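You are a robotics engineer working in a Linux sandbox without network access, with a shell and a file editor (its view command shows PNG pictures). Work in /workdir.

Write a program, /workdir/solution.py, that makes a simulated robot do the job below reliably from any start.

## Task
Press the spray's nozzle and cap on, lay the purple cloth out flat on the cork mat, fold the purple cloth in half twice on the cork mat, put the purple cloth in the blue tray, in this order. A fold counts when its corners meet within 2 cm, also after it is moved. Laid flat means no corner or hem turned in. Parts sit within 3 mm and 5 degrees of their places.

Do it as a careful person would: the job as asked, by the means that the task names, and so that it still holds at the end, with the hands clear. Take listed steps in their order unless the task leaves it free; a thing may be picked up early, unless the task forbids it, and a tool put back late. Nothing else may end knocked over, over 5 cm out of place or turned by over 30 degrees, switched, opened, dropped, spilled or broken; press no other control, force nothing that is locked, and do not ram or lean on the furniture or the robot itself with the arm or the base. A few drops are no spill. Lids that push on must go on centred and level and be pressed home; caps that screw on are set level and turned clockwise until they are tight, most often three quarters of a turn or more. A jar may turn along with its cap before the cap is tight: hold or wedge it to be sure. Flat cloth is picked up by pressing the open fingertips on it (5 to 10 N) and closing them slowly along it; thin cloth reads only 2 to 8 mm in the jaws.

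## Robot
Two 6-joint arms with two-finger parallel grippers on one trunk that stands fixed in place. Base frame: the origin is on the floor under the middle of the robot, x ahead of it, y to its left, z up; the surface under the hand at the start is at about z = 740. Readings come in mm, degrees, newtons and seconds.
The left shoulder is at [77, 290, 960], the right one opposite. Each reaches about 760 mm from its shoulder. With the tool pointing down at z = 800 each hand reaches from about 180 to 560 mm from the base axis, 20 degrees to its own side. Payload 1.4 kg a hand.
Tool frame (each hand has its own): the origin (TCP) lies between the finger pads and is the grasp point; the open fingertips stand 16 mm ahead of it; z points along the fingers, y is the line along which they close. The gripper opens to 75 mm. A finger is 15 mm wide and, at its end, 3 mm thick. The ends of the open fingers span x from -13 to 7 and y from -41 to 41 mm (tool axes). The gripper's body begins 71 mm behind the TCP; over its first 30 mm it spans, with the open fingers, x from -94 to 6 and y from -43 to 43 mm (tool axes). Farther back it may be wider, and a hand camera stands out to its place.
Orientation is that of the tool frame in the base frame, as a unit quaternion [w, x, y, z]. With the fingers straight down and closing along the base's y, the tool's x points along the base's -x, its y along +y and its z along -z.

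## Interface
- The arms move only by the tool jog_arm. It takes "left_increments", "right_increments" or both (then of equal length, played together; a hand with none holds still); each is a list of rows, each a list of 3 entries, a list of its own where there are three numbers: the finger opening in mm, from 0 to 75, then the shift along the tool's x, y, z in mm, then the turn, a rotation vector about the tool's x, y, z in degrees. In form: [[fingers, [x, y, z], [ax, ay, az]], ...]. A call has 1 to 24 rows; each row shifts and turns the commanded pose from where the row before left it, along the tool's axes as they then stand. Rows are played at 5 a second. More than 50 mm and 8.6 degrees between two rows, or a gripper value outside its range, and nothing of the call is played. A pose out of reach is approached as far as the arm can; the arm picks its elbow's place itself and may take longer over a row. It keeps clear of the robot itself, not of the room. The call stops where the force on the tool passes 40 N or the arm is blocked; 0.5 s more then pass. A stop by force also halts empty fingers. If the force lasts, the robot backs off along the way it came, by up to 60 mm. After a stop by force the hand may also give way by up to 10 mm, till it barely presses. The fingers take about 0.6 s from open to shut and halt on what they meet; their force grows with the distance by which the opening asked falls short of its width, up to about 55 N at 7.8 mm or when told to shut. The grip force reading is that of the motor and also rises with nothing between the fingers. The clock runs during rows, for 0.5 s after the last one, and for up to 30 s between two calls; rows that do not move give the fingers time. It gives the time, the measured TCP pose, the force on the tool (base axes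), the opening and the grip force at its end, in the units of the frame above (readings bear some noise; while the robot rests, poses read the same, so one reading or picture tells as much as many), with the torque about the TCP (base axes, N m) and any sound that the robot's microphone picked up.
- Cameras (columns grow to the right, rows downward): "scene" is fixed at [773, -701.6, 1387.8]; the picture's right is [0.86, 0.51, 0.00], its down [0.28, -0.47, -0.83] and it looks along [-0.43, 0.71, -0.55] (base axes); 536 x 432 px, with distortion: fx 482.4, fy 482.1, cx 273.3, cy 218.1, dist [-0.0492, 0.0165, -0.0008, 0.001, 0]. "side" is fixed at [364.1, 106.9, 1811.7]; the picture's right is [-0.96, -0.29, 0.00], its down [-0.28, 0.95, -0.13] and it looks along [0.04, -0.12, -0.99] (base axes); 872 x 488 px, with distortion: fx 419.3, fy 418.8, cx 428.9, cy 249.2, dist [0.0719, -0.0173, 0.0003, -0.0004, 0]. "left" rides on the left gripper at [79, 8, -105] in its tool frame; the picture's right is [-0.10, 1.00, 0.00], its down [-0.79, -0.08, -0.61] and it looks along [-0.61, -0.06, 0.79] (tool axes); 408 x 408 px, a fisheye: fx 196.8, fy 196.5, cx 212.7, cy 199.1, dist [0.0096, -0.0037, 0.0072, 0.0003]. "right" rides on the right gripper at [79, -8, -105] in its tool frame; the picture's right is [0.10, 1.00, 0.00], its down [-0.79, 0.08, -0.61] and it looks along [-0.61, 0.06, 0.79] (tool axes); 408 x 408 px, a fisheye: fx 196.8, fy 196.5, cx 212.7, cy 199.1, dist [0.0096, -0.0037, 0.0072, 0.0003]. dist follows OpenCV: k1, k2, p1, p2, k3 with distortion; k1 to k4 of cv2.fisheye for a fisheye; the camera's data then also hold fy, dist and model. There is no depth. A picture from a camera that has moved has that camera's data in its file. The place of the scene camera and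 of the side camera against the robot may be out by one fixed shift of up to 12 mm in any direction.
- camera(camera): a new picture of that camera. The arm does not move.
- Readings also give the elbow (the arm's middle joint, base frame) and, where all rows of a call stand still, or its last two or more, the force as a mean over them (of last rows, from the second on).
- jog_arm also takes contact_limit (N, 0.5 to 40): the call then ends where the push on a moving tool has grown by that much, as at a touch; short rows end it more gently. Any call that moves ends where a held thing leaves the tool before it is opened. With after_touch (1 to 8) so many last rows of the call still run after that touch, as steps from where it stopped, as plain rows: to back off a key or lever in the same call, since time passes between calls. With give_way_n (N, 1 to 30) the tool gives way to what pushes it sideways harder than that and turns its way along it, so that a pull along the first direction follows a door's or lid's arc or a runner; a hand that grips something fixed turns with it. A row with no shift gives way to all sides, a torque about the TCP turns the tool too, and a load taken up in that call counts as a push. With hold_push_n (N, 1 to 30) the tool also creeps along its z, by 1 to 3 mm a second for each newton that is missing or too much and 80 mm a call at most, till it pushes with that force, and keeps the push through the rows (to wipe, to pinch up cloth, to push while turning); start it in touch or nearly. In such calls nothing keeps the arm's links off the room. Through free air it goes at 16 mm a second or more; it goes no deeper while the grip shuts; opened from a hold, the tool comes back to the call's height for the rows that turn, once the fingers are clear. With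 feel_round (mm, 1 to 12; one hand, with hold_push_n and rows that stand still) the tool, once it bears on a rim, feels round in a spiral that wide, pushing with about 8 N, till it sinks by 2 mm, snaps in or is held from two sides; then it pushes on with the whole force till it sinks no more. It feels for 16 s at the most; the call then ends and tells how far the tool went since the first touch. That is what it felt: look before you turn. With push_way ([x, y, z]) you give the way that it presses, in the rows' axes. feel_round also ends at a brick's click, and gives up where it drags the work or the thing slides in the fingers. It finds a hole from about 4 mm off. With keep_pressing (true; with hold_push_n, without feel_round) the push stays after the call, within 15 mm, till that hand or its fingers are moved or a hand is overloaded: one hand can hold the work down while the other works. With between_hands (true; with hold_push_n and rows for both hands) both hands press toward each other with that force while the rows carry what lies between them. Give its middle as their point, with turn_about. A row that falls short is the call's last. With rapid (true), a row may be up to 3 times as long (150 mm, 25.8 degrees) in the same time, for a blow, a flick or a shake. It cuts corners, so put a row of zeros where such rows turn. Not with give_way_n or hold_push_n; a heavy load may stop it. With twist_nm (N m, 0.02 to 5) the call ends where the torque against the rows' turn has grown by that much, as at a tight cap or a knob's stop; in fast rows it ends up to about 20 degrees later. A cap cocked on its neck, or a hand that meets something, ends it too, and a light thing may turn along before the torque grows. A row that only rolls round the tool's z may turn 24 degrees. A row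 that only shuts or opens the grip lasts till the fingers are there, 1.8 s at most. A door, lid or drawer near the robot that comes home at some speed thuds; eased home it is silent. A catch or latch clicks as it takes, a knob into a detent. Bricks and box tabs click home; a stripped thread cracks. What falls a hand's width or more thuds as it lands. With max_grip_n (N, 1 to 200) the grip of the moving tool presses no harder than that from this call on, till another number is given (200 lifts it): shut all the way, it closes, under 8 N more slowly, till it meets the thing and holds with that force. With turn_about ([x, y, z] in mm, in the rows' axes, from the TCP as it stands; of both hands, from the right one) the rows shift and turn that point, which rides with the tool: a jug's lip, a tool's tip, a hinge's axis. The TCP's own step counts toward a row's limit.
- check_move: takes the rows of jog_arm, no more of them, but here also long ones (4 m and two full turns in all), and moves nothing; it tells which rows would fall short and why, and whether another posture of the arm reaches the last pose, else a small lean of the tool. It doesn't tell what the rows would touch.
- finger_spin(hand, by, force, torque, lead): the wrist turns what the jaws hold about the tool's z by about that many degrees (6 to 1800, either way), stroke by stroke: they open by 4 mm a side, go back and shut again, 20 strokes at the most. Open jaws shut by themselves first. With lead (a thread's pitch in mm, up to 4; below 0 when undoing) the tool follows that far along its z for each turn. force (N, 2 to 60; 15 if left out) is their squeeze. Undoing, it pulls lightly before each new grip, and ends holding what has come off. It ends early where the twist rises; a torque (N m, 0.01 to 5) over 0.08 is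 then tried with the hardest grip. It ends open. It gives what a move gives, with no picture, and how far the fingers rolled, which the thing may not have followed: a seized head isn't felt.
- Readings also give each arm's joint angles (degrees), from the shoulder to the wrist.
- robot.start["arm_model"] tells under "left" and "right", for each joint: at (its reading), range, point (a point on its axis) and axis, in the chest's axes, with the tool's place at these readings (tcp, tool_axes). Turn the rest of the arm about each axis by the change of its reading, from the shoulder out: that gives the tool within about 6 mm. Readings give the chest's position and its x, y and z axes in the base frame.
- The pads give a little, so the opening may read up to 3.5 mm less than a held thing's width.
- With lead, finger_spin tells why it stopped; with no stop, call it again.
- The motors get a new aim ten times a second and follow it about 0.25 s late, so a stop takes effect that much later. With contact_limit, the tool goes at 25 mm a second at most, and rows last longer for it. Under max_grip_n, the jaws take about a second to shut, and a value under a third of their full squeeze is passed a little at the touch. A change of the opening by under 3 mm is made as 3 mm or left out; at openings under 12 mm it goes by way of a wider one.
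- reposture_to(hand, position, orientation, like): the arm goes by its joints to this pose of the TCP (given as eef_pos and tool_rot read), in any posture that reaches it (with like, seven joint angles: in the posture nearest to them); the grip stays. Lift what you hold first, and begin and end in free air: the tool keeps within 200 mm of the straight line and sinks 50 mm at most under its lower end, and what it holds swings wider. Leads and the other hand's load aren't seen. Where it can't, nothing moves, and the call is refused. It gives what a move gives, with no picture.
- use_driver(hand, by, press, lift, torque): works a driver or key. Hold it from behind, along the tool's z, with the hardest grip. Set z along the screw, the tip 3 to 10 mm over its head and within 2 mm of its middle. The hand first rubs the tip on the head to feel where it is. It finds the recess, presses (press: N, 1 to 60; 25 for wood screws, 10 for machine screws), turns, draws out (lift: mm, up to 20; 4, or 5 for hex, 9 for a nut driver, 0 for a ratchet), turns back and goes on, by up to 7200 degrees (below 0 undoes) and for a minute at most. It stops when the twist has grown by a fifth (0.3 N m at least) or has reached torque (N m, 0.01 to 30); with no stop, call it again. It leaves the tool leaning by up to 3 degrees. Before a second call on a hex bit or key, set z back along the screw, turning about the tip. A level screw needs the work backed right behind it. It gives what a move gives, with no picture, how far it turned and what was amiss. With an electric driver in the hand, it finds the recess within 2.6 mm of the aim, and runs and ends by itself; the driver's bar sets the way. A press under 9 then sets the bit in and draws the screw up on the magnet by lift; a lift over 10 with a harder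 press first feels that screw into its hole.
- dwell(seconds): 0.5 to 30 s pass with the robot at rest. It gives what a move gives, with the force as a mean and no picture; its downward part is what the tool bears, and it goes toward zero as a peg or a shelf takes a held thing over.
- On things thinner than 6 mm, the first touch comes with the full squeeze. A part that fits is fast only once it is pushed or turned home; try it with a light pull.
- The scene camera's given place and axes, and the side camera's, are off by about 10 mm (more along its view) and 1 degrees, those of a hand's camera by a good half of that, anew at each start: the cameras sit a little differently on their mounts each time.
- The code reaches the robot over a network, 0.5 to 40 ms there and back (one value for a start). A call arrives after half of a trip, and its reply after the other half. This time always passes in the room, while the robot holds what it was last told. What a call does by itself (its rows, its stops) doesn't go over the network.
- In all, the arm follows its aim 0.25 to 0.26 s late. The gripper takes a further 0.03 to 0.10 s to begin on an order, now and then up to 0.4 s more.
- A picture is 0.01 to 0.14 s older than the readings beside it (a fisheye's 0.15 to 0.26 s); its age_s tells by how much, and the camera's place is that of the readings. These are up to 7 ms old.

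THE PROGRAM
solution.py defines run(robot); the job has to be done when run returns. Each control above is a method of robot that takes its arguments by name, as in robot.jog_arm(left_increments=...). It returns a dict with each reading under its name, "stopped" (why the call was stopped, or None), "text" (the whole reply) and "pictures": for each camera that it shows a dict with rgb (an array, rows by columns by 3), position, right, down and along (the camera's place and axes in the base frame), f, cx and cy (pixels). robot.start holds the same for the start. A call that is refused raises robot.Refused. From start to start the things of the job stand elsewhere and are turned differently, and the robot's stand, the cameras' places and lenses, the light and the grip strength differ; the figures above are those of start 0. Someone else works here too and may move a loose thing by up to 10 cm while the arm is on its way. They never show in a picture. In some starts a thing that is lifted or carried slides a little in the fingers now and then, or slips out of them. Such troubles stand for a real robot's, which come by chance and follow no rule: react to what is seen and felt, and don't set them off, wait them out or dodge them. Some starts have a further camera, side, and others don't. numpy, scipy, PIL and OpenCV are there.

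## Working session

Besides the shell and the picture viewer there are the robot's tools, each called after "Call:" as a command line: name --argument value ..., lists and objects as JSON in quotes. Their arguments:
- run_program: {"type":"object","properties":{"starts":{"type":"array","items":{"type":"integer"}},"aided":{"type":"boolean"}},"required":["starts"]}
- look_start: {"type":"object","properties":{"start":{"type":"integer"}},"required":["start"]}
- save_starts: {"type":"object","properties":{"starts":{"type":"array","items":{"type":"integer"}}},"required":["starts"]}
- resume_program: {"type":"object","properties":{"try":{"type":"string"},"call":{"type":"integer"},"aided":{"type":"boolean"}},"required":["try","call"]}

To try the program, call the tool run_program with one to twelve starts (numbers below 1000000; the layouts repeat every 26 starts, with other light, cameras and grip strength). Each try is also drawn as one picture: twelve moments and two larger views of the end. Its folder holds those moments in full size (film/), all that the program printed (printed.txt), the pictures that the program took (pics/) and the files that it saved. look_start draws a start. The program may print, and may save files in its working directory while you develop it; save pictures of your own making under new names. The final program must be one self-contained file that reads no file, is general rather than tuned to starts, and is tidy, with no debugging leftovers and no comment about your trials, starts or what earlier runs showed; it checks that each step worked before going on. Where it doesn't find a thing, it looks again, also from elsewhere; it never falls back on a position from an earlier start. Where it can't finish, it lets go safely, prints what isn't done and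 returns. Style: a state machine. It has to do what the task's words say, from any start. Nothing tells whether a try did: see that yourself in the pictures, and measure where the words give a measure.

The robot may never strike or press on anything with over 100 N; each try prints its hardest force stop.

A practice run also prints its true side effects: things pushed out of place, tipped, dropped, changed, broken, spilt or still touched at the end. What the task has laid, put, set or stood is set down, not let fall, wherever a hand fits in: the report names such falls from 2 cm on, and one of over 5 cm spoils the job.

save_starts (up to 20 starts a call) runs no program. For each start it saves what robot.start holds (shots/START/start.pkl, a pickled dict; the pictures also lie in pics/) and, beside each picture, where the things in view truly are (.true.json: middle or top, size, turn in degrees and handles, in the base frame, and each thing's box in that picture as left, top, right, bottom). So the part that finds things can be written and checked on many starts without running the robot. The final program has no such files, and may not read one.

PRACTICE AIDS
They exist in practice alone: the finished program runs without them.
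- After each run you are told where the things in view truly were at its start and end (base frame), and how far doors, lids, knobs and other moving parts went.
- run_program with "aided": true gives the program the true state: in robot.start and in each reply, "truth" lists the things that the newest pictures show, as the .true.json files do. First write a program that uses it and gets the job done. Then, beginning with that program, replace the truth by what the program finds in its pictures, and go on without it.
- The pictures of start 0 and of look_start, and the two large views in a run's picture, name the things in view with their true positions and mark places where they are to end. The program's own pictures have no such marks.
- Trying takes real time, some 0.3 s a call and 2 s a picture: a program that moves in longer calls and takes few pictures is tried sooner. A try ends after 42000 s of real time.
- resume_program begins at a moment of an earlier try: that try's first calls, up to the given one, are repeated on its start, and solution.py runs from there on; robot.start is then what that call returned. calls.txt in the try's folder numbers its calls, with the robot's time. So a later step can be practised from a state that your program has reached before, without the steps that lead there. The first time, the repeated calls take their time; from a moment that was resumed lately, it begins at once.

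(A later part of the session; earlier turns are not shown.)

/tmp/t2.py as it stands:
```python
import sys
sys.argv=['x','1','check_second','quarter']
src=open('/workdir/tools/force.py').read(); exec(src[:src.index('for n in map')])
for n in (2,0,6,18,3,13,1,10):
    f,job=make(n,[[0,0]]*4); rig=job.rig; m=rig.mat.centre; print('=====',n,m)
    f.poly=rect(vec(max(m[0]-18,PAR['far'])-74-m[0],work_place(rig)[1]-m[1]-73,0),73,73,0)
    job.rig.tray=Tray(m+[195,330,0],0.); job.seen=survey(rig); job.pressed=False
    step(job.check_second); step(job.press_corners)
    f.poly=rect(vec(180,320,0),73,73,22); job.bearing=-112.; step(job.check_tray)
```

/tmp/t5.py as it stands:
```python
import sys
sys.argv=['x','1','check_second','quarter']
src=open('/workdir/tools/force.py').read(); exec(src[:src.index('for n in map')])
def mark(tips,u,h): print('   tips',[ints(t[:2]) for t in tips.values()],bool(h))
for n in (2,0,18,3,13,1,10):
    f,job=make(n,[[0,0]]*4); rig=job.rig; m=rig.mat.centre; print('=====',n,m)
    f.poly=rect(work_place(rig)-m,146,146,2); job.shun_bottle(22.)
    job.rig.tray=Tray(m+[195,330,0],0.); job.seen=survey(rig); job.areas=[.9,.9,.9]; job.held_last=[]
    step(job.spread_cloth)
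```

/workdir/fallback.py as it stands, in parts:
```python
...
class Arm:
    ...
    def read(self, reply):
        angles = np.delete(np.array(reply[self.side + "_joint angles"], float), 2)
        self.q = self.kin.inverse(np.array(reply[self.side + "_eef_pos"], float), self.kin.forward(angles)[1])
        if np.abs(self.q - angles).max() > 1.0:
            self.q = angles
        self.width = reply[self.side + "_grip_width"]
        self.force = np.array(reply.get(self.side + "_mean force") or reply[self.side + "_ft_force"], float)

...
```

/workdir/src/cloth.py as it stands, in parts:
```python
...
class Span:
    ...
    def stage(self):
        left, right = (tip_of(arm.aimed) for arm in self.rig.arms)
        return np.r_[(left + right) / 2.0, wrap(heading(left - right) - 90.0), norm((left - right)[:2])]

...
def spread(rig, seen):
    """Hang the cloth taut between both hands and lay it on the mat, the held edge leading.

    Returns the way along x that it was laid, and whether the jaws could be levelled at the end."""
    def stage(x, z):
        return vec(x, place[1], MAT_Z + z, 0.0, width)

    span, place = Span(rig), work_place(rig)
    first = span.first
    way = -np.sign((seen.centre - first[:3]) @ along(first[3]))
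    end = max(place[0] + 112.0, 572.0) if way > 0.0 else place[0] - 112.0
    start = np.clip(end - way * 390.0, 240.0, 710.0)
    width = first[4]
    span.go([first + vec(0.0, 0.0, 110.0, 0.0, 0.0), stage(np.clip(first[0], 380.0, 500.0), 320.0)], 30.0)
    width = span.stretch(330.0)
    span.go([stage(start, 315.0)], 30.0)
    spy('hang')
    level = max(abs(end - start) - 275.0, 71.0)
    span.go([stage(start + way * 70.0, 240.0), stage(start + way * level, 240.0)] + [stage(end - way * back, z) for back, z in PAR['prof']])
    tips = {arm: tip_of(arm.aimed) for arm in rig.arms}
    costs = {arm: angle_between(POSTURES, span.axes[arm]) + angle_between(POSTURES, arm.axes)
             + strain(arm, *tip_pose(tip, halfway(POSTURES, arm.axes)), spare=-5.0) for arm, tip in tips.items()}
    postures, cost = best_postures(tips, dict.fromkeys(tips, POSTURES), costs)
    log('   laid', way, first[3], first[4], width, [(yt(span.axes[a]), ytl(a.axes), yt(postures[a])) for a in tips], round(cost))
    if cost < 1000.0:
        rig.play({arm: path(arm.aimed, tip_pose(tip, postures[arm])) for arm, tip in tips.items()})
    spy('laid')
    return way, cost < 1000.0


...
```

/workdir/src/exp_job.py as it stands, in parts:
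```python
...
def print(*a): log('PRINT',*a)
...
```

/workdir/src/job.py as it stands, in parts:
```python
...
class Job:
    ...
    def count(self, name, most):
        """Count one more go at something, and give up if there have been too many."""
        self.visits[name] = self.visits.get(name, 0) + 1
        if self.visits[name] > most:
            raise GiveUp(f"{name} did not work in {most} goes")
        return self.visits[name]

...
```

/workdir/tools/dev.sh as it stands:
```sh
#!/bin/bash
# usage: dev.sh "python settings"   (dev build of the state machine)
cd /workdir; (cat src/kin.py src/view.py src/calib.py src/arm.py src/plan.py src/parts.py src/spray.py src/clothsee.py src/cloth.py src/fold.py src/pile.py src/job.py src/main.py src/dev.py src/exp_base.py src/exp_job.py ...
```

View /workdir/view/a.png

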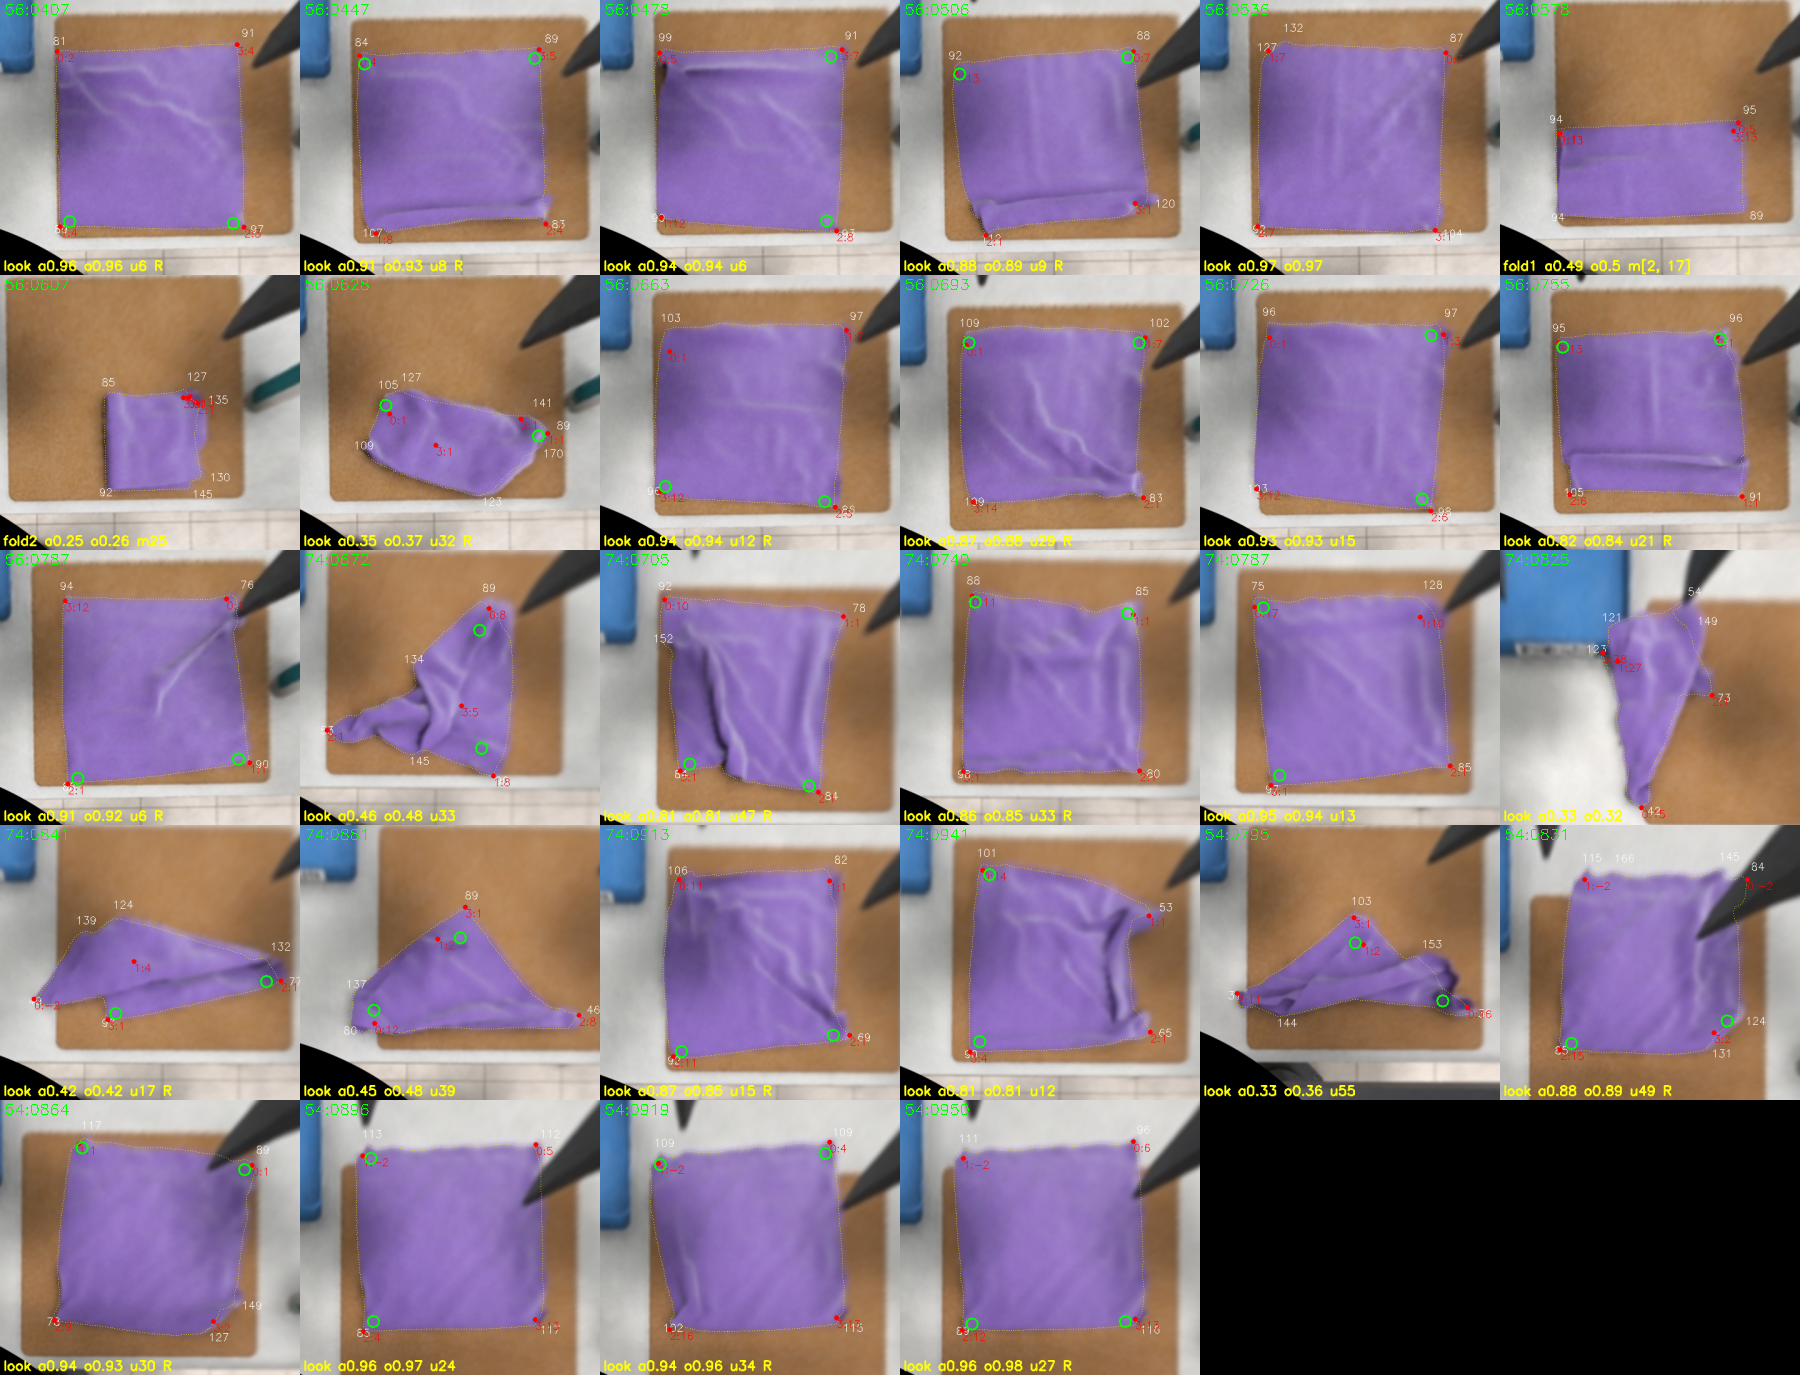

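```bash
cd /workdir && python3 - <<'E'
def sub(p,*pairs):
    s=open(p).read()
    for a,b in zip(pairs[::2],pairs[1::2]):
        assert s.count(a)==1,(p,a,s.count(a)); s=s.replace(a,b)
    open(p,'w').write(s)
sub('src/cloth.py','if way > 0.0 else place[0] - 112.0','if way > 0.0 else min(place[0] - 112.0, 392.0)',
'stage(start, 315.0)','stage(start, 308.0)','275.0, 71.0)','275.0, 61.0)','stage(start + way * 70.0, 240.0)','stage(start + way * 60.0, 240.0)')
E
grep -o "prof=[^]]*]" src/exp_*.py | tail -2; tools/dev.sh "NOSPRAY=type('N',(),{'__bool__':lambda s:bool(tw('bottle')[0]<575)})();LOOP=1;TMAX=1500;M1=99;M2=99;PAR.update(meet=21.,meet1=22.);DRAW=dict(fold1=dict(edge=[430.,508.]))" && timeout 300 tools/py /tmp/t5.py 2>&1 | grep "==\|>>\|FAKE" | tr '\n' ' ' | cut -c1-900; timeout 200 tools/py tools/force.py 7,20,4 check_first stripy 2>&1 | cut -c1-150 | tail -14; sed -i "s/max(m\[0\]-18,PAR\['far'\])/strip_edge(rig)/; s/for n in (2,0,6,18,3,13,1,10)/for n in (2,18,1)/" /tmp/t2.py; timeout 200 tools/py /tmp/t2.py 2>&1 | grep "==\|>>\|FAKE\|APART\|rror" | tr '\n' ' ' | cut -c1-900; rm -rf /tmp/var_*
```

```text
src/exp_base.py:prof=PROFS['high']
src/exp_fold.py:prof=[(.05,.3),(.2,.75),(.45,1.),(.7,.8),(.9,.35),(1.,.12),(1.,0.)]
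===== 2 [388. -20. 743.]    FAKE out of reach left [584.8 174.7 830.9] -2.6 >> spread_cloth -> look_at_cloth cpu 6.3 ===== 0 [438. -20. 743.]    FAKE out of reach right [563.9 127.5 874.2] -2.6    FAKE out of reach left [585.9 178.3 784.9] -2.6 >> spread_cloth -> look_at_cloth cpu 6.0 ===== 18 [438.  30. 743.] >> spread_cloth -> look_at_cloth cpu 6.1 ===== 3 [488. -20. 743.]    FAKE out of reach right [588.4 128.1 873.5] -2.6    FAKE out of reach left [593.  169.8 771. ] -2.2 >> spread_cloth -> look_at_cloth cpu 6.3 ===== 13 [488. -70. 743.]    FAKE out of reach left [593.4 127.8 821.3] -2.4 >> spread_cloth -> look_at_cloth cpu 6.1 ===== 1 [538. -70. 743.]    FAKE out of reach left [ 496.5  128.2 1078. ] -2.1 >> spread_cloth -> look_at_cloth cpu 6.0 ===== 10 [538. -20. 743.] >> spread_cloth -> look_at_cloth cpu 6.1 
   APART1 45.0 3
>> check_first -> take_end cpu 1.6
===== 20 [438.  30. 743.]
   closeup None -52 89 159
   APART1 -45.0 4
   closeup None -59 89 159
   APART1 45.0 3
>> check_first -> take_end cpu 1.5
===== 4 [538. -70. 743.]
   closeup None 163 89 159
   APART1 -45.0 1
   closeup None 148 89 159
   APART1 45.0 1
>> check_first -> take_end cpu 1.5
===== 2 [388. -20. 743.]    APART [2,7] >> check_second -> stow_cloth cpu 1.0 >> press_corners -> check_second cpu 0.1    APART [1,7] >> check_tray -> finish cpu 1.0 ===== 18 [438.  30. 743.]    APART [4,8] >> check_second -> stow_cloth cpu 1.0 >> press_corners -> check_second cpu 0.1    APART [3,8] >> check_tray -> finish cpu 1.0 ===== 1 [538. -70. 743.]    APART [3,8] >> check_second -> stow_cloth cpu 1.0 >> press_corners -> check_second cpu 0.1    APART [1,7] >> check_tray -> finish cpu 1.0 
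```

Call:
run_program --starts '[54,56,59,60,63,64,67,70,72,76,78,91]' --aided true

```text
start 54: the program ran to its end; ended at 1512 s after 910 calls; force stops 0; side effects: none; picture: runs/141_start54/film.png
truly, at the start (base frame, mm): screen spray bottle middle [296.0, -282.0, 797.0], turned -51.0 degrees; black spray nozzle middle [410.0, -270.0, 748.0], turned 41.0 degrees; teal spray cap middle [606.0, -227.0, 753.0], turned -101.0 degrees; purple cloth middle [356.0, 263.0, 757.0], its own corners [[438.0, 274.0, 742.0], [401.0, 203.0, 741.0], [280.0, 263.0, 741.0], [301.0, 387.0, 741.0]], 32% lying open; cork mat top [388.0, -20.0, 743.0], turned -90.0 degrees; blue tray top [583.0, 310.0, 744.0], turned -90.0 degrees; new display middle [341.0, -406.0, 755.0], turned -90.0 degrees; cracked display middle [408.0, -557.0, 775.0], turned -90.0 degrees; blue keypad cover middle [408.0, -583.0, 777.0], turned -90.0 degrees; small parts board middle [413.0, -406.0, 746.0], turned -90.0 degrees; blue tray middle [583.0, 310.0, 755.0], turned -90.0 degrees; red scrap tray middle [413.0, -751.0, 752.0], turned -90.0 degrees; keypad cellphone leaflet middle [647.0, -583.0, 873.0], turned -90.0 degrees
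truly, at the end (base frame, mm): screen spray bottle middle [296.0, -282.0, 797.0], turned -51.0 degrees; black spray nozzle middle [410.0, -270.0, 748.0], turned 41.0 degrees; teal spray cap middle [606.0, -227.0, 753.0], turned -101.0 degrees; purple cloth middle [419.0, -98.0, 753.0], its own corners [[367.0, -124.0, 790.0], [369.0, -130.0, 786.0], [355.0, -138.0, 768.0], [371.0, -119.0, 780.0]], 20% lying open; cork mat top [388.0, -20.0, 743.0], turned -90.0 degrees; blue tray top [583.0, 310.0, 744.0], turned -90.0 degrees; new display middle [341.0, -406.0, 755.0], turned -90.0 degrees; small parts board middle [413.0, -406.0, 746.0], turned -90.0 degrees; cracked display middle [408.0, -557.0, 775.0], turned -90.0 degrees; blue keypad cover middle [408.0, -583.0, 777.0], turned -90.0 degrees

start 56: the program ran to its end; ended at 1539 s after 981 calls; force stops 0; side effects: none; picture: runs/141_start56/film.png
truly, at the start (base frame, mm): screen spray bottle middle [515.0, -283.0, 797.0], turned 98.0 degrees; black spray nozzle middle [438.0, -335.0, 748.0], turned 107.0 degrees; teal spray cap middle [590.0, -305.0, 753.0], turned -175.0 degrees; purple cloth middle [493.0, 298.0, 759.0], its own corners [[562.0, 332.0, 746.0], [539.0, 253.0, 741.0], [437.0, 276.0, 741.0], [420.0, 395.0, 741.0]], 26% lying open; cork mat top [538.0, -70.0, 743.0], turned -90.0 degrees; blue tray top [733.0, 260.0, 744.0], turned -90.0 degrees; new display middle [491.0, -456.0, 755.0], turned -90.0 degrees; cracked display middle [558.0, -607.0, 775.0], turned -90.0 degrees; blue keypad cover middle [558.0, -633.0, 777.0], turned -90.0 degrees; small parts board middle [563.0, -456.0, 746.0], turned -90.0 degrees
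truly, at the end (base frame, mm): screen spray bottle middle [515.0, -283.0, 797.0], turned 98.0 degrees; black spray nozzle middle [438.0, -335.0, 748.0], turned 107.0 degrees; teal spray cap middle [590.0, -313.0, 753.0], turned -83.0 degrees; purple cloth middle [563.0, -38.0, 751.0], its own corners [[476.0, -177.0, 747.0], [413.0, 80.0, 750.0], [671.0, 110.0, 746.0], [671.0, -173.0, 759.0]], 72% lying open; cork mat top [538.0, -70.0, 743.0], turned -90.0 degrees; blue tray top [733.0, 261.0, 744.0], turned -90.0 degrees; blue tray middle [733.0, 261.0, 755.0], turned -90.0 degrees; small parts board middle [563.0, -456.0, 746.0], turned -90.0 degrees; new display middle [491.0, -456.0, 755.0], turned -90.0 degrees

start 59: the program ran to its end; ended at 1506 s after 996 calls; force stops 0; side effects: none; picture: runs/141_start59/film.png
truly, at the start (base frame, mm): screen spray bottle middle [505.0, -296.0, 797.0], turned -22.0 degrees; black spray nozzle middle [681.0, -186.0, 748.0], turned -71.0 degrees; teal spray cap middle [388.0, -263.0, 753.0], turned 121.0 degrees; purple cloth middle [397.0, 373.0, 760.0], its own corners [[476.0, 394.0, 754.0], [451.0, 316.0, 742.0], [315.0, 346.0, 741.0], [345.0, 479.0, 743.0]], 28% lying open; cork mat top [438.0, -20.0, 743.0], turned -90.0 degrees; blue tray top [633.0, 310.0, 744.0], turned -90.0 degrees; new display middle [391.0, -406.0, 755.0], turned -90.0 degrees; cracked display middle [458.0, -557.0, 775.0], turned -90.0 degrees; blue keypad cover middle [458.0, -583.0, 777.0], turned -90.0 degrees; small parts board middle [463.0, -406.0, 746.0], turned -90.0 degrees; red scrap tray middle [463.0, -751.0, 752.0], turned -90.0 degrees; blue tray middle [633.0, 310.0, 755.0], turned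 -90.0 degrees
truly, at the end (base frame, mm): screen spray bottle middle [505.0, -296.0, 797.0], turned -22.0 degrees; black spray nozzle middle [681.0, -186.0, 748.0], turned -71.0 degrees; teal spray cap middle [388.0, -263.0, 753.0], turned 121.0 degrees; purple cloth middle [439.0, -4.0, 748.0], its own corners [[515.0, -143.0, 744.0], [505.0, 120.0, 757.0], [511.0, 144.0, 749.0], [488.0, -147.0, 750.0]], 48% lying open; cork mat top [438.0, -20.0, 743.0], turned -90.0 degrees; blue tray top [637.0, 321.0, 744.0], turned -91.0 degrees; blue tray middle [637.0, 321.0, 755.0], turned -91.0 degrees; small parts board middle [463.0, -406.0, 746.0], turned -90.0 degrees; new display middle [391.0, -406.0, 755.0], turned -90.0 degrees; cracked display middle [458.0, -557.0, 775.0], turned -90.0 degrees

start 60: the program ran to its end; ended at 1545 s after 940 calls; force stops 0; side effects: none; picture: runs/141_start60/film.png
truly, at the start (base frame, mm): screen spray bottle middle [421.0, -311.0, 797.0], turned 146.0 degrees; black spray nozzle middle [319.0, -321.0, 748.0], turned -52.0 degrees; teal spray cap middle [642.0, -341.0, 753.0], turned -154.0 degrees; purple cloth middle [400.0, 219.0, 758.0], its own corners [[483.0, 238.0, 741.0], [443.0, 160.0, 741.0], [324.0, 205.0, 741.0], [348.0, 337.0, 741.0]], 30% lying open; cork mat top [438.0, -70.0, 743.0], turned -90.0 degrees; blue tray top [633.0, 260.0, 744.0], turned -90.0 degrees; new display middle [391.0, -456.0, 755.0], turned -90.0 degrees; cracked display middle [458.0, -607.0, 775.0], turned -90.0 degrees; small parts board middle [463.0, -456.0, 746.0], turned -90.0 degrees; blue keypad cover middle [458.0, -633.0, 777.0], turned -90.0 degrees; blue tray middle [633.0, 260.0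, 755.0], turned -90.0 degrees
truly, at the end (base frame, mm): screen spray bottle middle [421.0, -311.0, 797.0], turned 146.0 degrees; black spray nozzle middle [319.0, -321.0, 748.0], turned -52.0 degrees; teal spray cap middle [642.0, -341.0, 753.0], turned -154.0 degrees; purple cloth middle [466.0, -61.0, 745.0], its own corners [[326.0, 94.0, 749.0], [319.0, -194.0, 752.0], [606.0, -216.0, 744.0], [618.0, 64.0, 744.0]], 99% lying open; cork mat top [438.0, -70.0, 743.0], turned -90.0 degrees; blue tray top [633.0, 260.0, 744.0], turned -90.0 degrees; new display middle [391.0, -456.0, 755.0], turned -90.0 degrees; small parts board middle [463.0, -456.0, 746.0], turned -90.0 degrees; blue tray middle [633.0, 260.0, 755.0], turned -90.0 degrees

start 63: the program ran to its end; ended at 1551 s after 1070 calls; force stops 0; side effects: none; picture: runs/141_start63/film.png
truly, at the start (base frame, mm): screen spray bottle middle [592.0, -276.0, 797.0], turned 165.0 degrees; black spray nozzle middle [410.0, -289.0, 748.0], turned -45.0 degrees; teal spray cap middle [365.0, -291.0, 753.0], turned 80.0 degrees; purple cloth middle [426.0, 291.0, 759.0], its own corners [[509.0, 291.0, 741.0], [466.0, 215.0, 741.0], [359.0, 305.0, 741.0], [449.0, 389.0, 741.0]], 27% lying open; cork mat top [488.0, -20.0, 743.0], turned -90.0 degrees; blue tray top [683.0, 310.0, 744.0], turned -90.0 degrees; new display middle [441.0, -406.0, 755.0], turned -90.0 degrees; cracked display middle [508.0, -557.0, 775.0], turned -90.0 degrees; blue keypad cover middle [508.0, -583.0, 777.0], turned -90.0 degrees; small parts board middle [513.0, -406.0, 746.0], turned -90.0 degrees
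truly, at the end (base frame, mm): screen spray bottle middle [594.0, -277.0, 797.0], turned 164.0 degrees; teal spray cap middle [594.0, -277.0, 850.0], turned -128.0 degrees; purple cloth middle [491.0, 3.0, 745.0], its own corners [[338.0, -139.0, 744.0], [359.0, 144.0, 744.0], [643.0, 146.0, 746.0], [631.0, -144.0, 757.0]], 100% lying open; cork mat top [488.0, -20.0, 743.0], turned -90.0 degrees; blue tray top [683.0, 310.0, 744.0], turned -90.0 degrees; new display middle [441.0, -406.0, 755.0], turned -90.0 degrees; small parts board middle [513.0, -406.0, 746.0], turned -90.0 degrees; blue tray middle [683.0, 310.0, 755.0], turned -90.0 degrees

start 64: the program ran to its end; ended at 1508 s after 954 calls; force stops 0; side effects: none; picture: runs/141_start64/film.png
truly, at the start (base frame, mm): screen spray bottle middle [421.0, -286.0, 797.0], turned 59.0 degrees; black spray nozzle middle [697.0, -268.0, 748.0], turned -175.0 degrees; teal spray cap middle [569.0, -238.0, 753.0], turned 137.0 degrees; purple cloth middle [417.0, 320.0, 758.0], its own corners [[500.0, 334.0, 741.0], [463.0, 258.0, 742.0], [326.0, 312.0, 741.0], [362.0, 434.0, 741.0]], 30% lying open; cork mat top [488.0, -20.0, 743.0], turned -90.0 degrees; blue tray top [683.0, 310.0, 744.0], turned -90.0 degrees; new display middle [441.0, -406.0, 755.0], turned -90.0 degrees; cracked display middle [508.0, -557.0, 775.0], turned -90.0 degrees; blue keypad cover middle [508.0, -583.0, 777.0], turned -90.0 degrees; small parts board middle [513.0, -406.0, 746.0], turned -90.0 degrees
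truly, at the end (base frame, mm): screen spray bottle middle [421.0, -286.0, 797.0], turned 59.0 degrees; black spray nozzle middle [697.0, -268.0, 748.0], turned -175.0 degrees; teal spray cap middle [569.0, -238.0, 753.0], turned 137.0 degrees; purple cloth middle [472.0, -23.0, 746.0], its own corners [[326.0, 123.0, 744.0], [339.0, -161.0, 744.0], [599.0, -174.0, 751.0], [614.0, 107.0, 762.0]], 93% lying open; cork mat top [488.0, -20.0, 743.0], turned -90.0 degrees; blue tray top [683.0, 310.0, 744.0], turned -90.0 degrees; blue tray middle [683.0, 310.0, 755.0], turned -90.0 degrees; small parts board middle [513.0, -406.0, 746.0], turned -90.0 degrees; new display middle [441.0, -406.0, 755.0], turned -90.0 degrees; cracked display middle [508.0, -557.0, 775.0], turned -90.0 degrees; blue keypad cover middle [508.0, -583.0, 777.0], turned -90.0 degrees; keypad cellphone leaflet middle [747.0, -583.0, 873.0], turned -90.0 degrees

start 67: the program ran to its end; ended at 1527 s after 933 calls; force stops 0; side effects: none; picture: runs/141_start67/film.png
truly, at the start (base frame, mm): screen spray bottle middle [508.0, -315.0, 797.0], turned 51.0 degrees; black spray nozzle middle [395.0, -326.0, 748.0], turned -157.0 degrees; teal spray cap middle [304.0, -304.0, 753.0], turned -119.0 degrees; purple cloth middle [384.0, 272.0, 759.0], its own corners [[462.0, 310.0, 755.0], [441.0, 230.0, 741.0], [299.0, 249.0, 741.0], [301.0, 367.0, 751.0]], 29% lying open; cork mat top [438.0, -70.0, 743.0], turned -90.0 degrees; blue tray top [633.0, 260.0, 744.0], turned -90.0 degrees; new display middle [391.0, -456.0, 755.0], turned -90.0 degrees
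truly, at the end (base frame, mm): screen spray bottle middle [508.0, -315.0, 797.0], turned 51.0 degrees; black spray nozzle middle [395.0, -326.0, 748.0], turned -157.0 degrees; teal spray cap middle [304.0, -304.0, 753.0], turned -119.0 degrees; purple cloth middle [455.0, -52.0, 745.0], its own corners [[574.0, -174.0, 749.0], [587.0, 70.0, 744.0], [309.0, 94.0, 748.0], [324.0, -189.0, 764.0]], 97% lying open; cork mat top [438.0, -70.0, 743.0], turned -90.0 degrees; blue tray top [633.0, 260.0, 744.0], turned -90.0 degrees; blue tray middle [633.0, 260.0, 755.0], turned -90.0 degrees; small parts board middle [463.0, -456.0, 746.0], turned -90.0 degrees; new display middle [391.0, -456.0, 755.0], turned -90.0 degrees; cracked display middle [458.0, -607.0, 775.0], turned -90.0 degrees; keypad cellphone leaflet middle [697.0, -633.0, 873.0], turned -90.0 degrees

start 70: the program ran to its end; ended at 1504 s after 951 calls; force stops 0; side effects: none; picture: runs/141_start70/film.png
truly, at the start (base frame, mm): screen spray bottle middle [549.0, -191.0, 797.0], turned 0.0 degrees; black spray nozzle middle [313.0, -230.0, 748.0], turned 25.0 degrees; teal spray cap middle [471.0, -260.0, 753.0], turned 61.0 degrees; purple cloth middle [378.0, 318.0, 758.0], its own corners [[451.0, 365.0, 742.0], [455.0, 282.0, 743.0], [313.0, 261.0, 741.0], [305.0, 397.0, 741.0]], 29% lying open; cork mat top [438.0, 30.0, 743.0], turned -90.0 degrees; blue tray top [633.0, 360.0, 744.0], turned -90.0 degrees; new display middle [391.0, -356.0, 755.0], turned -90.0 degrees; steel display retainer middle [458.0, -507.0, 775.0], turned -90.0 degrees; cracked display middle [458.0, -507.0, 775.0], turned -90.0 degrees; blue keypad cover middle [458.0, -533.0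, 777.0], turned -90.0 degrees; small parts board middle [463.0, -356.0, 746.0], turned -90.0 degrees; red scrap tray middle [463.0, -701.0, 752.0], turned -90.0 degrees; blue tray middle [633.0, 360.0, 755.0], turned -90.0 degrees
truly, at the end (base frame, mm): screen spray bottle middle [549.0, -191.0, 797.0], turned 0.0 degrees; black spray nozzle middle [380.0, -193.0, 747.0], turned -127.0 degrees; teal spray cap middle [471.0, -260.0, 753.0], turned 61.0 degrees; purple cloth middle [430.0, 41.0, 746.0], its own corners [[498.0, -108.0, 744.0], [500.0, 179.0, 754.0], [505.0, 179.0, 755.0], [487.0, -97.0, 746.0]], 50% lying open; cork mat top [438.0, 30.0, 743.0], turned -90.0 degrees; blue tray top [633.0, 360.0, 744.0], turned -90.0 degrees; new display middle [391.0, -356.0, 755.0], turned -90.0 degrees; blue tray middle [633.0, 360.0, 755.0], turned -90.0 degrees; small parts board middle [463.0, -356.0, 746.0], turned -90.0 degrees; steel display retainer middle [458.0, -507.0, 775.0], turned -90.0 degrees; cracked display middle [458.0, -507.0, 775.0], turned -90.0 degrees; blue keypad cover middle [458.0, -533.0, 777.0], turned -90.0 degrees

start 72: the program ran to its end; ended at 1502 s after 987 calls; force stops 0; side effects: cl cloth is still touched; picture: runs/141_start72/film.png
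truly, at the start (base frame, mm): screen spray bottle middle [487.0, -238.0, 797.0], turned 52.0 degrees; black spray nozzle middle [279.0, -306.0, 748.0], turned 18.0 degrees; teal spray cap middle [317.0, -258.0, 753.0], turned 170.0 degrees; purple cloth middle [396.0, 328.0, 759.0], its own corners [[471.0, 355.0, 751.0], [472.0, 278.0, 745.0], [332.0, 305.0, 741.0], [322.0, 425.0, 741.0]], 29% lying open; cork mat top [438.0, 30.0, 743.0], turned -90.0 degrees; blue tray top [633.0, 360.0, 744.0], turned -90.0 degrees; new display middle [391.0, -356.0, 755.0], turned -90.0 degrees; cracked display middle [458.0, -507.0, 775.0], turned -90.0 degrees; blue keypad cover middle [458.0, -533.0, 777.0], turned -90.0 degrees; small parts board middle [463.0, -356.0, 746.0], turned -90.0 degrees; red scrap tray middle [463.0, -701.0, 752.0], turned -90.0 degrees; blue tray middle [633.0, 360.0, 755.0], turned -90.0 degrees
truly, at the end (base frame, mm): screen spray bottle middle [487.0, -238.0, 797.0], turned 52.0 degrees; black spray nozzle middle [279.0, -306.0, 748.0], turned 18.0 degrees; teal spray cap middle [317.0, -258.0, 753.0], turned 170.0 degrees; purple cloth middle [373.0, 33.0, 751.0], its own corners [[453.0, -101.0, 745.0], [426.0, 139.0, 784.0], [435.0, 139.0, 802.0], [443.0, -105.0, 750.0]], 45% lying open; cork mat top [438.0, 30.0, 743.0], turned -90.0 degrees; blue tray top [633.0, 360.0, 744.0], turned -90.0 degrees; blue tray middle [633.0, 360.0, 755.0], turned -90.0 degrees

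start 76: the program ran to its end; ended at 1508 s after 970 calls; force stops 0; side effects: none; picture: runs/141_start76/film.png
truly, at the start (base frame, mm): screen spray bottle middle [491.0, -282.0, 797.0], turned 170.0 degrees; black spray nozzle middle [417.0, -315.0, 748.0], turned -79.0 degrees; teal spray cap middle [336.0, -267.0, 753.0], turned 73.0 degrees; purple cloth middle [449.0, 335.0, 761.0], its own corners [[523.0, 326.0, 750.0], [482.0, 254.0, 746.0], [388.0, 341.0, 741.0], [456.0, 447.0, 741.0]], 25% lying open; cork mat top [488.0, -20.0, 743.0], turned -90.0 degrees; blue tray top [683.0, 310.0, 744.0], turned -90.0 degrees; new display middle [441.0, -406.0, 755.0], turned -90.0 degrees; cracked display middle [508.0, -557.0, 775.0], turned -90.0 degrees; blue keypad cover middle [508.0, -583.0, 777.0], turned -90.0 degrees; small parts board middle [513.0, -406.0, 746.0], turned -90.0 degrees
truly, at the end (base frame, mm): screen spray bottle middle [491.0, -282.0, 797.0], turned 170.0 degrees; black spray nozzle middle [417.0, -315.0, 748.0], turned -79.0 degrees; teal spray cap middle [336.0, -267.0, 753.0], turned 73.0 degrees; purple cloth middle [465.0, 22.0, 746.0], its own corners [[341.0, -146.0, 746.0], [620.0, -104.0, 752.0], [587.0, 182.0, 753.0], [360.0, 136.0, 744.0]], 92% lying open; cork mat top [488.0, -20.0, 743.0], turned -90.0 degrees; blue tray top [685.0, 317.0, 744.0], turned -92.0 degrees; new display middle [441.0, -406.0, 755.0], turned -90.0 degrees; small parts board middle [513.0, -406.0, 746.0], turned -90.0 degrees; blue tray middle [685.0, 317.0, 755.0], turned -92.0 degrees

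start 78: the program ran to its end; ended at 1509 s after 969 calls; force stops 0; side effects: none; picture: runs/141_start78/film.png
truly, at the start (base frame, mm): screen spray bottle middle [486.0, -245.0, 797.0], turned -74.0 degrees; black spray nozzle middle [389.0, -268.0, 748.0], turned 77.0 degrees; teal spray cap middle [341.0, -250.0, 753.0], turned 71.0 degrees; purple cloth middle [371.0, 322.0, 759.0], its own corners [[451.0, 321.0, 743.0], [423.0, 248.0, 741.0], [302.0, 335.0, 741.0], [381.0, 419.0, 741.0]], 24% lying open; cork mat top [438.0, -20.0, 743.0], turned -90.0 degrees; blue tray top [633.0, 310.0, 744.0], turned -90.0 degrees; new display middle [391.0, -406.0, 755.0], turned -90.0 degrees; cracked display middle [458.0, -557.0, 775.0], turned -90.0 degrees; blue keypad cover middle [458.0, -583.0, 777.0], turned -90.0 degrees; small parts board middle [463.0, -406.0, 746.0], turned -90.0 degrees; blue tray middle [633.0, 310.0, 755.0], turned -90.0 degrees
truly, at the end (base frame, mm): screen spray bottle middle [486.0, -245.0, 797.0], turned -74.0 degrees; black spray nozzle middle [389.0, -268.0, 748.0], turned 77.0 degrees; teal spray cap middle [341.0, -250.0, 753.0], turned 71.0 degrees; purple cloth middle [466.0, 15.0, 746.0], its own corners [[535.0, 161.0, 744.0], [540.0, -130.0, 744.0], [533.0, -130.0, 750.0], [531.0, 154.0, 753.0]], 51% lying open; cork mat top [438.0, -20.0, 743.0], turned -90.0 degrees; blue tray top [633.0, 311.0, 744.0], turned -90.0 degrees; blue tray middle [633.0, 311.0, 755.0], turned -90.0 degrees; new display middle [391.0, -406.0, 755.0], turned -90.0 degrees; small parts board middle [463.0, -406.0, 746.0], turned -90.0 degrees; cracked display middle [458.0, -557.0, 775.0], turned -90.0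 degrees; blue keypad cover middle [458.0, -583.0, 777.0], turned -90.0 degrees

start 91: the program ran to its end; ended at 1515 s after 950 calls; force stops 0; side effects: none; picture: runs/141_start91/film.png
truly, at the start (base frame, mm): screen spray bottle middle [483.0, -340.0, 797.0], turned -126.0 degrees; black spray nozzle middle [547.0, -359.0, 748.0], turned -7.0 degrees; teal spray cap middle [553.0, -301.0, 753.0], turned 38.0 degrees; purple cloth middle [456.0, 293.0, 760.0], its own corners [[522.0, 349.0, 742.0], [541.0, 237.0, 744.0], [377.0, 265.0, 741.0], [452.0, 407.0, 747.0]], 26% lying open; cork mat top [488.0, -70.0, 743.0], turned -90.0 degrees; blue tray top [683.0, 260.0, 744.0], turned -90.0 degrees; new display middle [441.0, -456.0, 755.0], turned -90.0 degrees; steel display retainer middle [508.0, -607.0, 775.0], turned -90.0 degrees; cracked display middle [508.0, -607.0, 775.0], turned -90.0 degrees; small parts board middle [513.0, -456.0, 746.0], turned -90.0 degrees; blue keypad cover middle [508.0, -633.0, 777.0], turned -90.0 degrees
truly, at the end (base frame, mm): screen spray bottle middle [483.0, -340.0, 797.0], turned -126.0 degrees; black spray nozzle middle [547.0, -359.0, 748.0], turned -7.0 degrees; teal spray cap middle [553.0, -301.0, 753.0], turned 38.0 degrees; purple cloth middle [494.0, -89.0, 758.0], its own corners [[462.0, 11.0, 744.0], [454.0, -199.0, 746.0], [458.0, -200.0, 744.0], [477.0, -13.0, 744.0]], 27% lying open; cork mat top [488.0, -70.0, 743.0], turned -90.0 degrees; blue tray top [683.0, 261.0, 744.0], turned -90.0 degrees; new display middle [441.0, -456.0, 755.0], turned -90.0 degrees; small parts board middle [513.0, -456.0, 746.0], turned -90.0 degrees; steel display retainer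 middle [508.0, -607.0, 775.0], turned -90.0 degrees; cracked display middle [508.0, -607.0, 775.0], turned -90.0 degrees
```

```bash
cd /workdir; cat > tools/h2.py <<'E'
import re,glob,sys
import numpy as np
R=[]
for run in sys.argv[1:]:
  for d in sorted(glob.glob(f'runs/{run}_start*')):
    out=d.split('start')[1]+':'; n=0; e=''
    for l in open(d+'/dev.txt'):
        w=l.split()
        if 'STATE' in l:
            if w[2] in('spread_cloth','fetch_cloth','open_strip','open_square'): n+=1
            if w[2]=='fold_first': out+=f'\n    {n:2d}sp {w[0]:7s}{float(w[3]):5.0f}s'; n=0
            if w[2]=='press_corners': out+=' P'
            if w[2]=='stow_cloth': out+=' TOW'
        if 'DRAW fold' in l: e=' '.join(str(v) for v in eval(l.split(None,3)[3]).values()); out+=' '+e
        if 'QUAD fold1' in l: s=sorted(map(float,re.search(r'sides \[([^\]]*)',l)[1].split())); out+=' S%d,%d,%d,%d'%tuple(s)
        if 'MISS1' in l: m=[eval(x) for x in re.findall(r"'(\[[^']*)'",l)]; out+=' '+str(m).replace(' ','')[1:-1]; R.append((e,*m[0],*m[1]))
        if 'APART1' in l and len(w)>3: out+=' %s%s'%('r' if w[2][0]=='-' else 'l',w[3])
        if '  lean ' in l: out+=' ^%d'%float(w[2])
        if 'APART ' in l: a=w[2]
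        if 'PILE measured' in l: out+=f" {w[6]}{w[7]}{w[8]} {w[-1]}>{a}" if 'DAB' in l else ' x'
        if 'FAILED' in l: out+=' !'+'_'.join(w[2:])[:34]
        if 'DONE' in l: out+=' DONE'
    print(out+f' |{n}sp')
for e in sorted({r[0] for r in R}):
    v=np.array([r[1:] for r in R if r[0]==e]); print(e,len(v),'median',np.median(v,0),'mad',(1.48*np.median(np.abs(v-np.median(v,0)),0)).round(1),'sd',v.std(0).round(1),'both<=13',np.mean(np.maximum(np.hypot(*v[:,:2].T),np.hypot(*v[:,3:5].T))<=13).round(2))
E
python3 tools/h2.py 141 | cut -c1-260
```

```text
54:
     5sp [208]    332s 508.0 S146,149,289,305 [-1,5,-1],[1,-6,-2] r8 l30 !the_cloth's_corners_are_out_of_rea !the_cloth_was_not_carried_all_the_
    11sp [583]   1005s 508.0 S132,151,303,304 [3,15,4],[22,-14,-8]
     5sp [784]   1336s 430.0 S143,151,296,300 [2,-3,-7],[13,-2,-12] r17 l27 ^40 [4,5,6][4,-2,3][-9,-5,12] 17>[19,20] TOW [4,-1,8][-2,-3,7][-5,8,11] 14>[4,8] DONE |1sp
56:
     6sp [233]    387s 508.0 S145,145,294,295 [16,10,-11],[2,-2,-11] r7 l16 ^10 [-5,-6,13][-5,-14,0][-1,3,6] 18>[17,18] TOW [-7,3,18][-17,-1,0][2,4,5] 20>[18,20] DONE
     4sp [483]    754s 508.0 S147,147,293,297 [0,-2,-1],[2,4,0] r8 l12 ^10 [4,-13,7][0,-26,6][-1,-3,1] 26>[17,28] P [4,-13,6][1,-26,6][-1,-3,1] 26>[15,17] TOW !the_fingers_did_not_get_the_cloth [5,-12,6][1,-26,6][-1,-3,1] 26>[17,18] TOW !the_fingers_did_not_ge
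     5sp [856]   1325s 508.0 S145,146,295,298 [6,8,-11],[18,-5,-16] r23 |3sp
59:
     3sp [145]    217s 430.0 S145,148,287,296 [-27,5,-11],[-3,-7,0] r10 l1 ^40 x !the_fingers_did_not_get_the_cloth
     6sp [403]    610s 508.0 S143,148,297,297 [-2,7,0],[-2,-2,-1] r7 l8 ^30 [8,-21,3][3,-16,0][10,8,4] 29>[33,33]
     6sp [650]    993s 430.0 S132,149,294,299 [-3,1,-12],[-21,-13,7]
     3sp [785]   1199s 430.0 S148,149,295,296 [-2,8,0],[-15,8,-13] r4 l10 ^40 [16,-5,14][16,-9,13][15,-13,8] 22>[7,17] TOW [5,1,12][0,-1,12][-1,-1,9] 13>[6,15] DONE
     3sp [970]   1471s 508.0 |0sp
60:
     3sp [168]    234s 508.0 S134,153,298,301 [-5,17,-8],[11,1,2]
     3sp [287]    439s 430.0 S146,147,295,299 [7,-3,-7],[8,2,-6] r9 l9 ^15 [-6,-8,15][-4,-24,0][-4,1,2] 25>[29,33]
     5sp [538]    853s 430.0 S130,136,285,299 [8,11,-13],[-7,0,-2]
     6sp [753]   1218s 508.0 S141,145,287,301 [-20,5,-11],[-17,-7,-1] r33 |5sp
63: !the_fingers_did_not_come_down_roun !the_cloth_was_not_carried_all_the_
     5sp [526]    667s 508.0 S143,148,293,300 [-4,1,-3],[0,-4,-2] r35
     2sp [622]    820s 430.0 S140,151,292,304 [1,6,-1],[1,-1,-2]
     5sp [817]   1138s 430.0 S141,146,293,299 [-25,13,4],[15,-9,-14] r20 l34
     2sp [913]   1294s 508.0 S146,146,294,299 [13,3,-7],[8,3,7] r25 |4sp
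64: !the_cloth_was_not_carried_all_the_
     6sp [234]    388s 430.0 S146,146,288,302 [19,2,-5],[6,-8,2] r15 l23 ^10 [-7,1,5][-37,-11,9][6,12,-4] 50>[47,48]
     4sp [409]    666s 430.0 S147,148,297,297 [2,-2,0],[-6,-5,-6] r11 l10 ^20 [8,-3,16][4,-7,13][6,7,2] 18>[25,27]
     3sp [575]    927s 508.0 S145,147,293,300 [23,7,-9],[1,-2,-1] r6 l23 ^5 [-2,-3,0][-34,-23,-4][4,7,-1] 48>None
     3sp [719]   1155s 430.0 S147,148,290,300 [-5,2,-13],[17,-18,-2] r18 l6 ^5 [-16,-3,19][-9,-10,7][-13,17,2] 27>[17,24] P [-14,-7,16][-9,-10,5][-13,17,2] 27>[19,20] TOW [-17,7,16][-19,3,5][6,19,1] 29>[22,24] |4sp
67: !the_cloth_was_not_carried_all_the_
     6sp [247]    406s 508.0 S132,152,293,300 [-1,9,-3],[20,-7,-14]
     3sp [378]    613s 430.0 S146,150,297,299 [-3,-2,-2],[0,-5,3] r16 l1 ^20 [4,14,5][-3,-25,12][5,10,-4] 40>[37,38]
     6sp [684]   1063s 430.0 S147,150,280,304 [-6,-2,-18],[-22,-1,-16] r49 !the_cloth_left_the_fingers |7sp
70:
     4sp [172]    260s 508.0 S129,140,295,298 [26,6,-7],[32,-4,-27] !the_cloth_was_not_carried_all_the_ !the_cloth_was_not_carried_all_the_
     9sp [482]    791s 508.0 S147,149,297,299 [-5,0,-1],[11,-11,-2] r17 l22 !the_cloth's_corners_are_out_of_rea S147,149,297,299 [-5,0,-1],[11,-11,-2] r17 l20 !the_cloth's_corners_are_out_of_rea S147,149,298,299 [-5,0,-1],[11,-11,-2] r17 l23 !the_cloth's_corne
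72:
     5sp [203]    303s 430.0 S139,146,290,300 [-2,2,-2],[-2,-7,-13]
     2sp [291]    441s 430.0 S143,147,292,300 [4,5,-21],[-3,0,-4] r6 l13 ^40 [15,10,7][16,0,-7][1,2,0] 19>[10,23] P [14,10,7][17,2,-3][-1,3,1] 18>[10,15] TOW [13,-10,9][3,-13,-3][1,2,1] 18>[11,22] !the_cloth_was_not_carried_all_the_
     5sp [579]    877s 508.0 S142,151,296,299 [0,8,4],[36,3,-16] r3 l23 ^5 [3,5,13][2,5,2][-3,-5,4] 14>[25,27]
     5sp [806]   1225s 508.0 S147,151,294,300 [-14,16,-2],[-5,7,-7] r4 l32
     3sp [934]   1434s 430.0 S146,149,291,299 [-6,5,-9],[13,5,-8] r16 l7 |0sp
76:
     3sp [151]    219s 430.0 S148,149,292,301 [-6,12,-16],[-7,-2,-23] r7 l28 ^40 [7,9,21][15,-15,13][27,5,9] 28>[31,32]
     5sp [386]    575s 430.0 S148,148,294,299 [-13,5,-4],[9,2,-7] r13 l14 ^30 [-10,11,17][8,9,6][-8,-1,3] 22>[17,24] P [-6,11,18][8,8,6][-8,-1,3] 21>[17,24]
     2sp [528]    783s 430.0 !the_cloth_is_not_where_it_was_seen !the_fingers_did_not_get_the_cloth
     3sp [664]    992s 508.0 S145,149,295,298 [5,5,2],[5,-1,8] r17 l9 ^15 [-5,3,-3][-7,-5,-2][-8,2,-6] 10>[52,52] !the_cloth_was_not_carried_all_the_ |7sp
78:
     3sp [143]    212s 430.0 S140,152,293,300 [9,19,-10],[15,-5,-14]
     2sp [264]    393s 508.0 S147,147,298,299 [-6,-9,-5],[9,-3,-8] r11 l26 ^-5 [-45,15,5][-11,-19,14][0,6,6] 48>[48,48] !the_cloth_was_not_carried_all_the_
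    12sp [649]   1035s 430.0 S147,150,294,301 [0,5,12],[5,-2,-1] r6 l23 ^5 [-12,0,5][-17,6,12][-3,1,2] 21>[12,14] TOW [-9,20,7][7,30,9][-2,3,1] 32>[20,22]
     4sp [884]   1385s 508.0 S147,149,301,301 [4,7,-9],[7,0,-6] r7 l8 !the_cloth's_corners_are_out_of_rea S147,149,301,302 [4,7,-9],[7,0,-6] r8 l8 !the_cloth's_corners_are_out_of_rea S147,149,301,301 [4,7,-9],[7,0,-6] r9 l9 !the_cloth's_corners_are_out_of_rea 
91: !the_cloth_was_not_carried_all_the_
     6sp [253]    407s 430.0 S145,148,293,298 [-3,-3,-1],[2,0,-6] r6 l4 ^30 [-2,25,12][-1,19,5][6,6,6] 27>[27,31]
     5sp [474]    758s 508.0 S141,146,291,300 [-10,5,1],[17,-2,-3] r31
     6sp [696]   1148s 430.0 S142,149,287,300 [9,7,3],[7,-10,-18] r9 l14 ^25 [-4,7,9][-15,-8,8][1,6,13] 21>[28,29]
     2sp [814]   1327s 430.0 S144,150,290,300 [1,-4,0],[3,-2,-9] r14 l9 ^25 [10,-2,13][3,-5,11][3,2,2] 16>[18,21] TOW [-21,-17,7][-27,-13,7][1,-1,1] 31>[11,13] DONE |1sp
430.0 23 median [-2.  5. -5.  2. -2. -6.] mad [ 5.9  5.9  7.4 10.4  4.4  8.9] sd [10.   5.9  7.7 10.7  5.7  7.2] both<=13 0.43
508.0 60 median [ -5.   0.  -1.  11. -11.  -2.] mad [0. 0. 0. 0. 0. 0.] sd [7.3 4.6 3.6 7.2 5.2 5. ] both<=13 0.18
```

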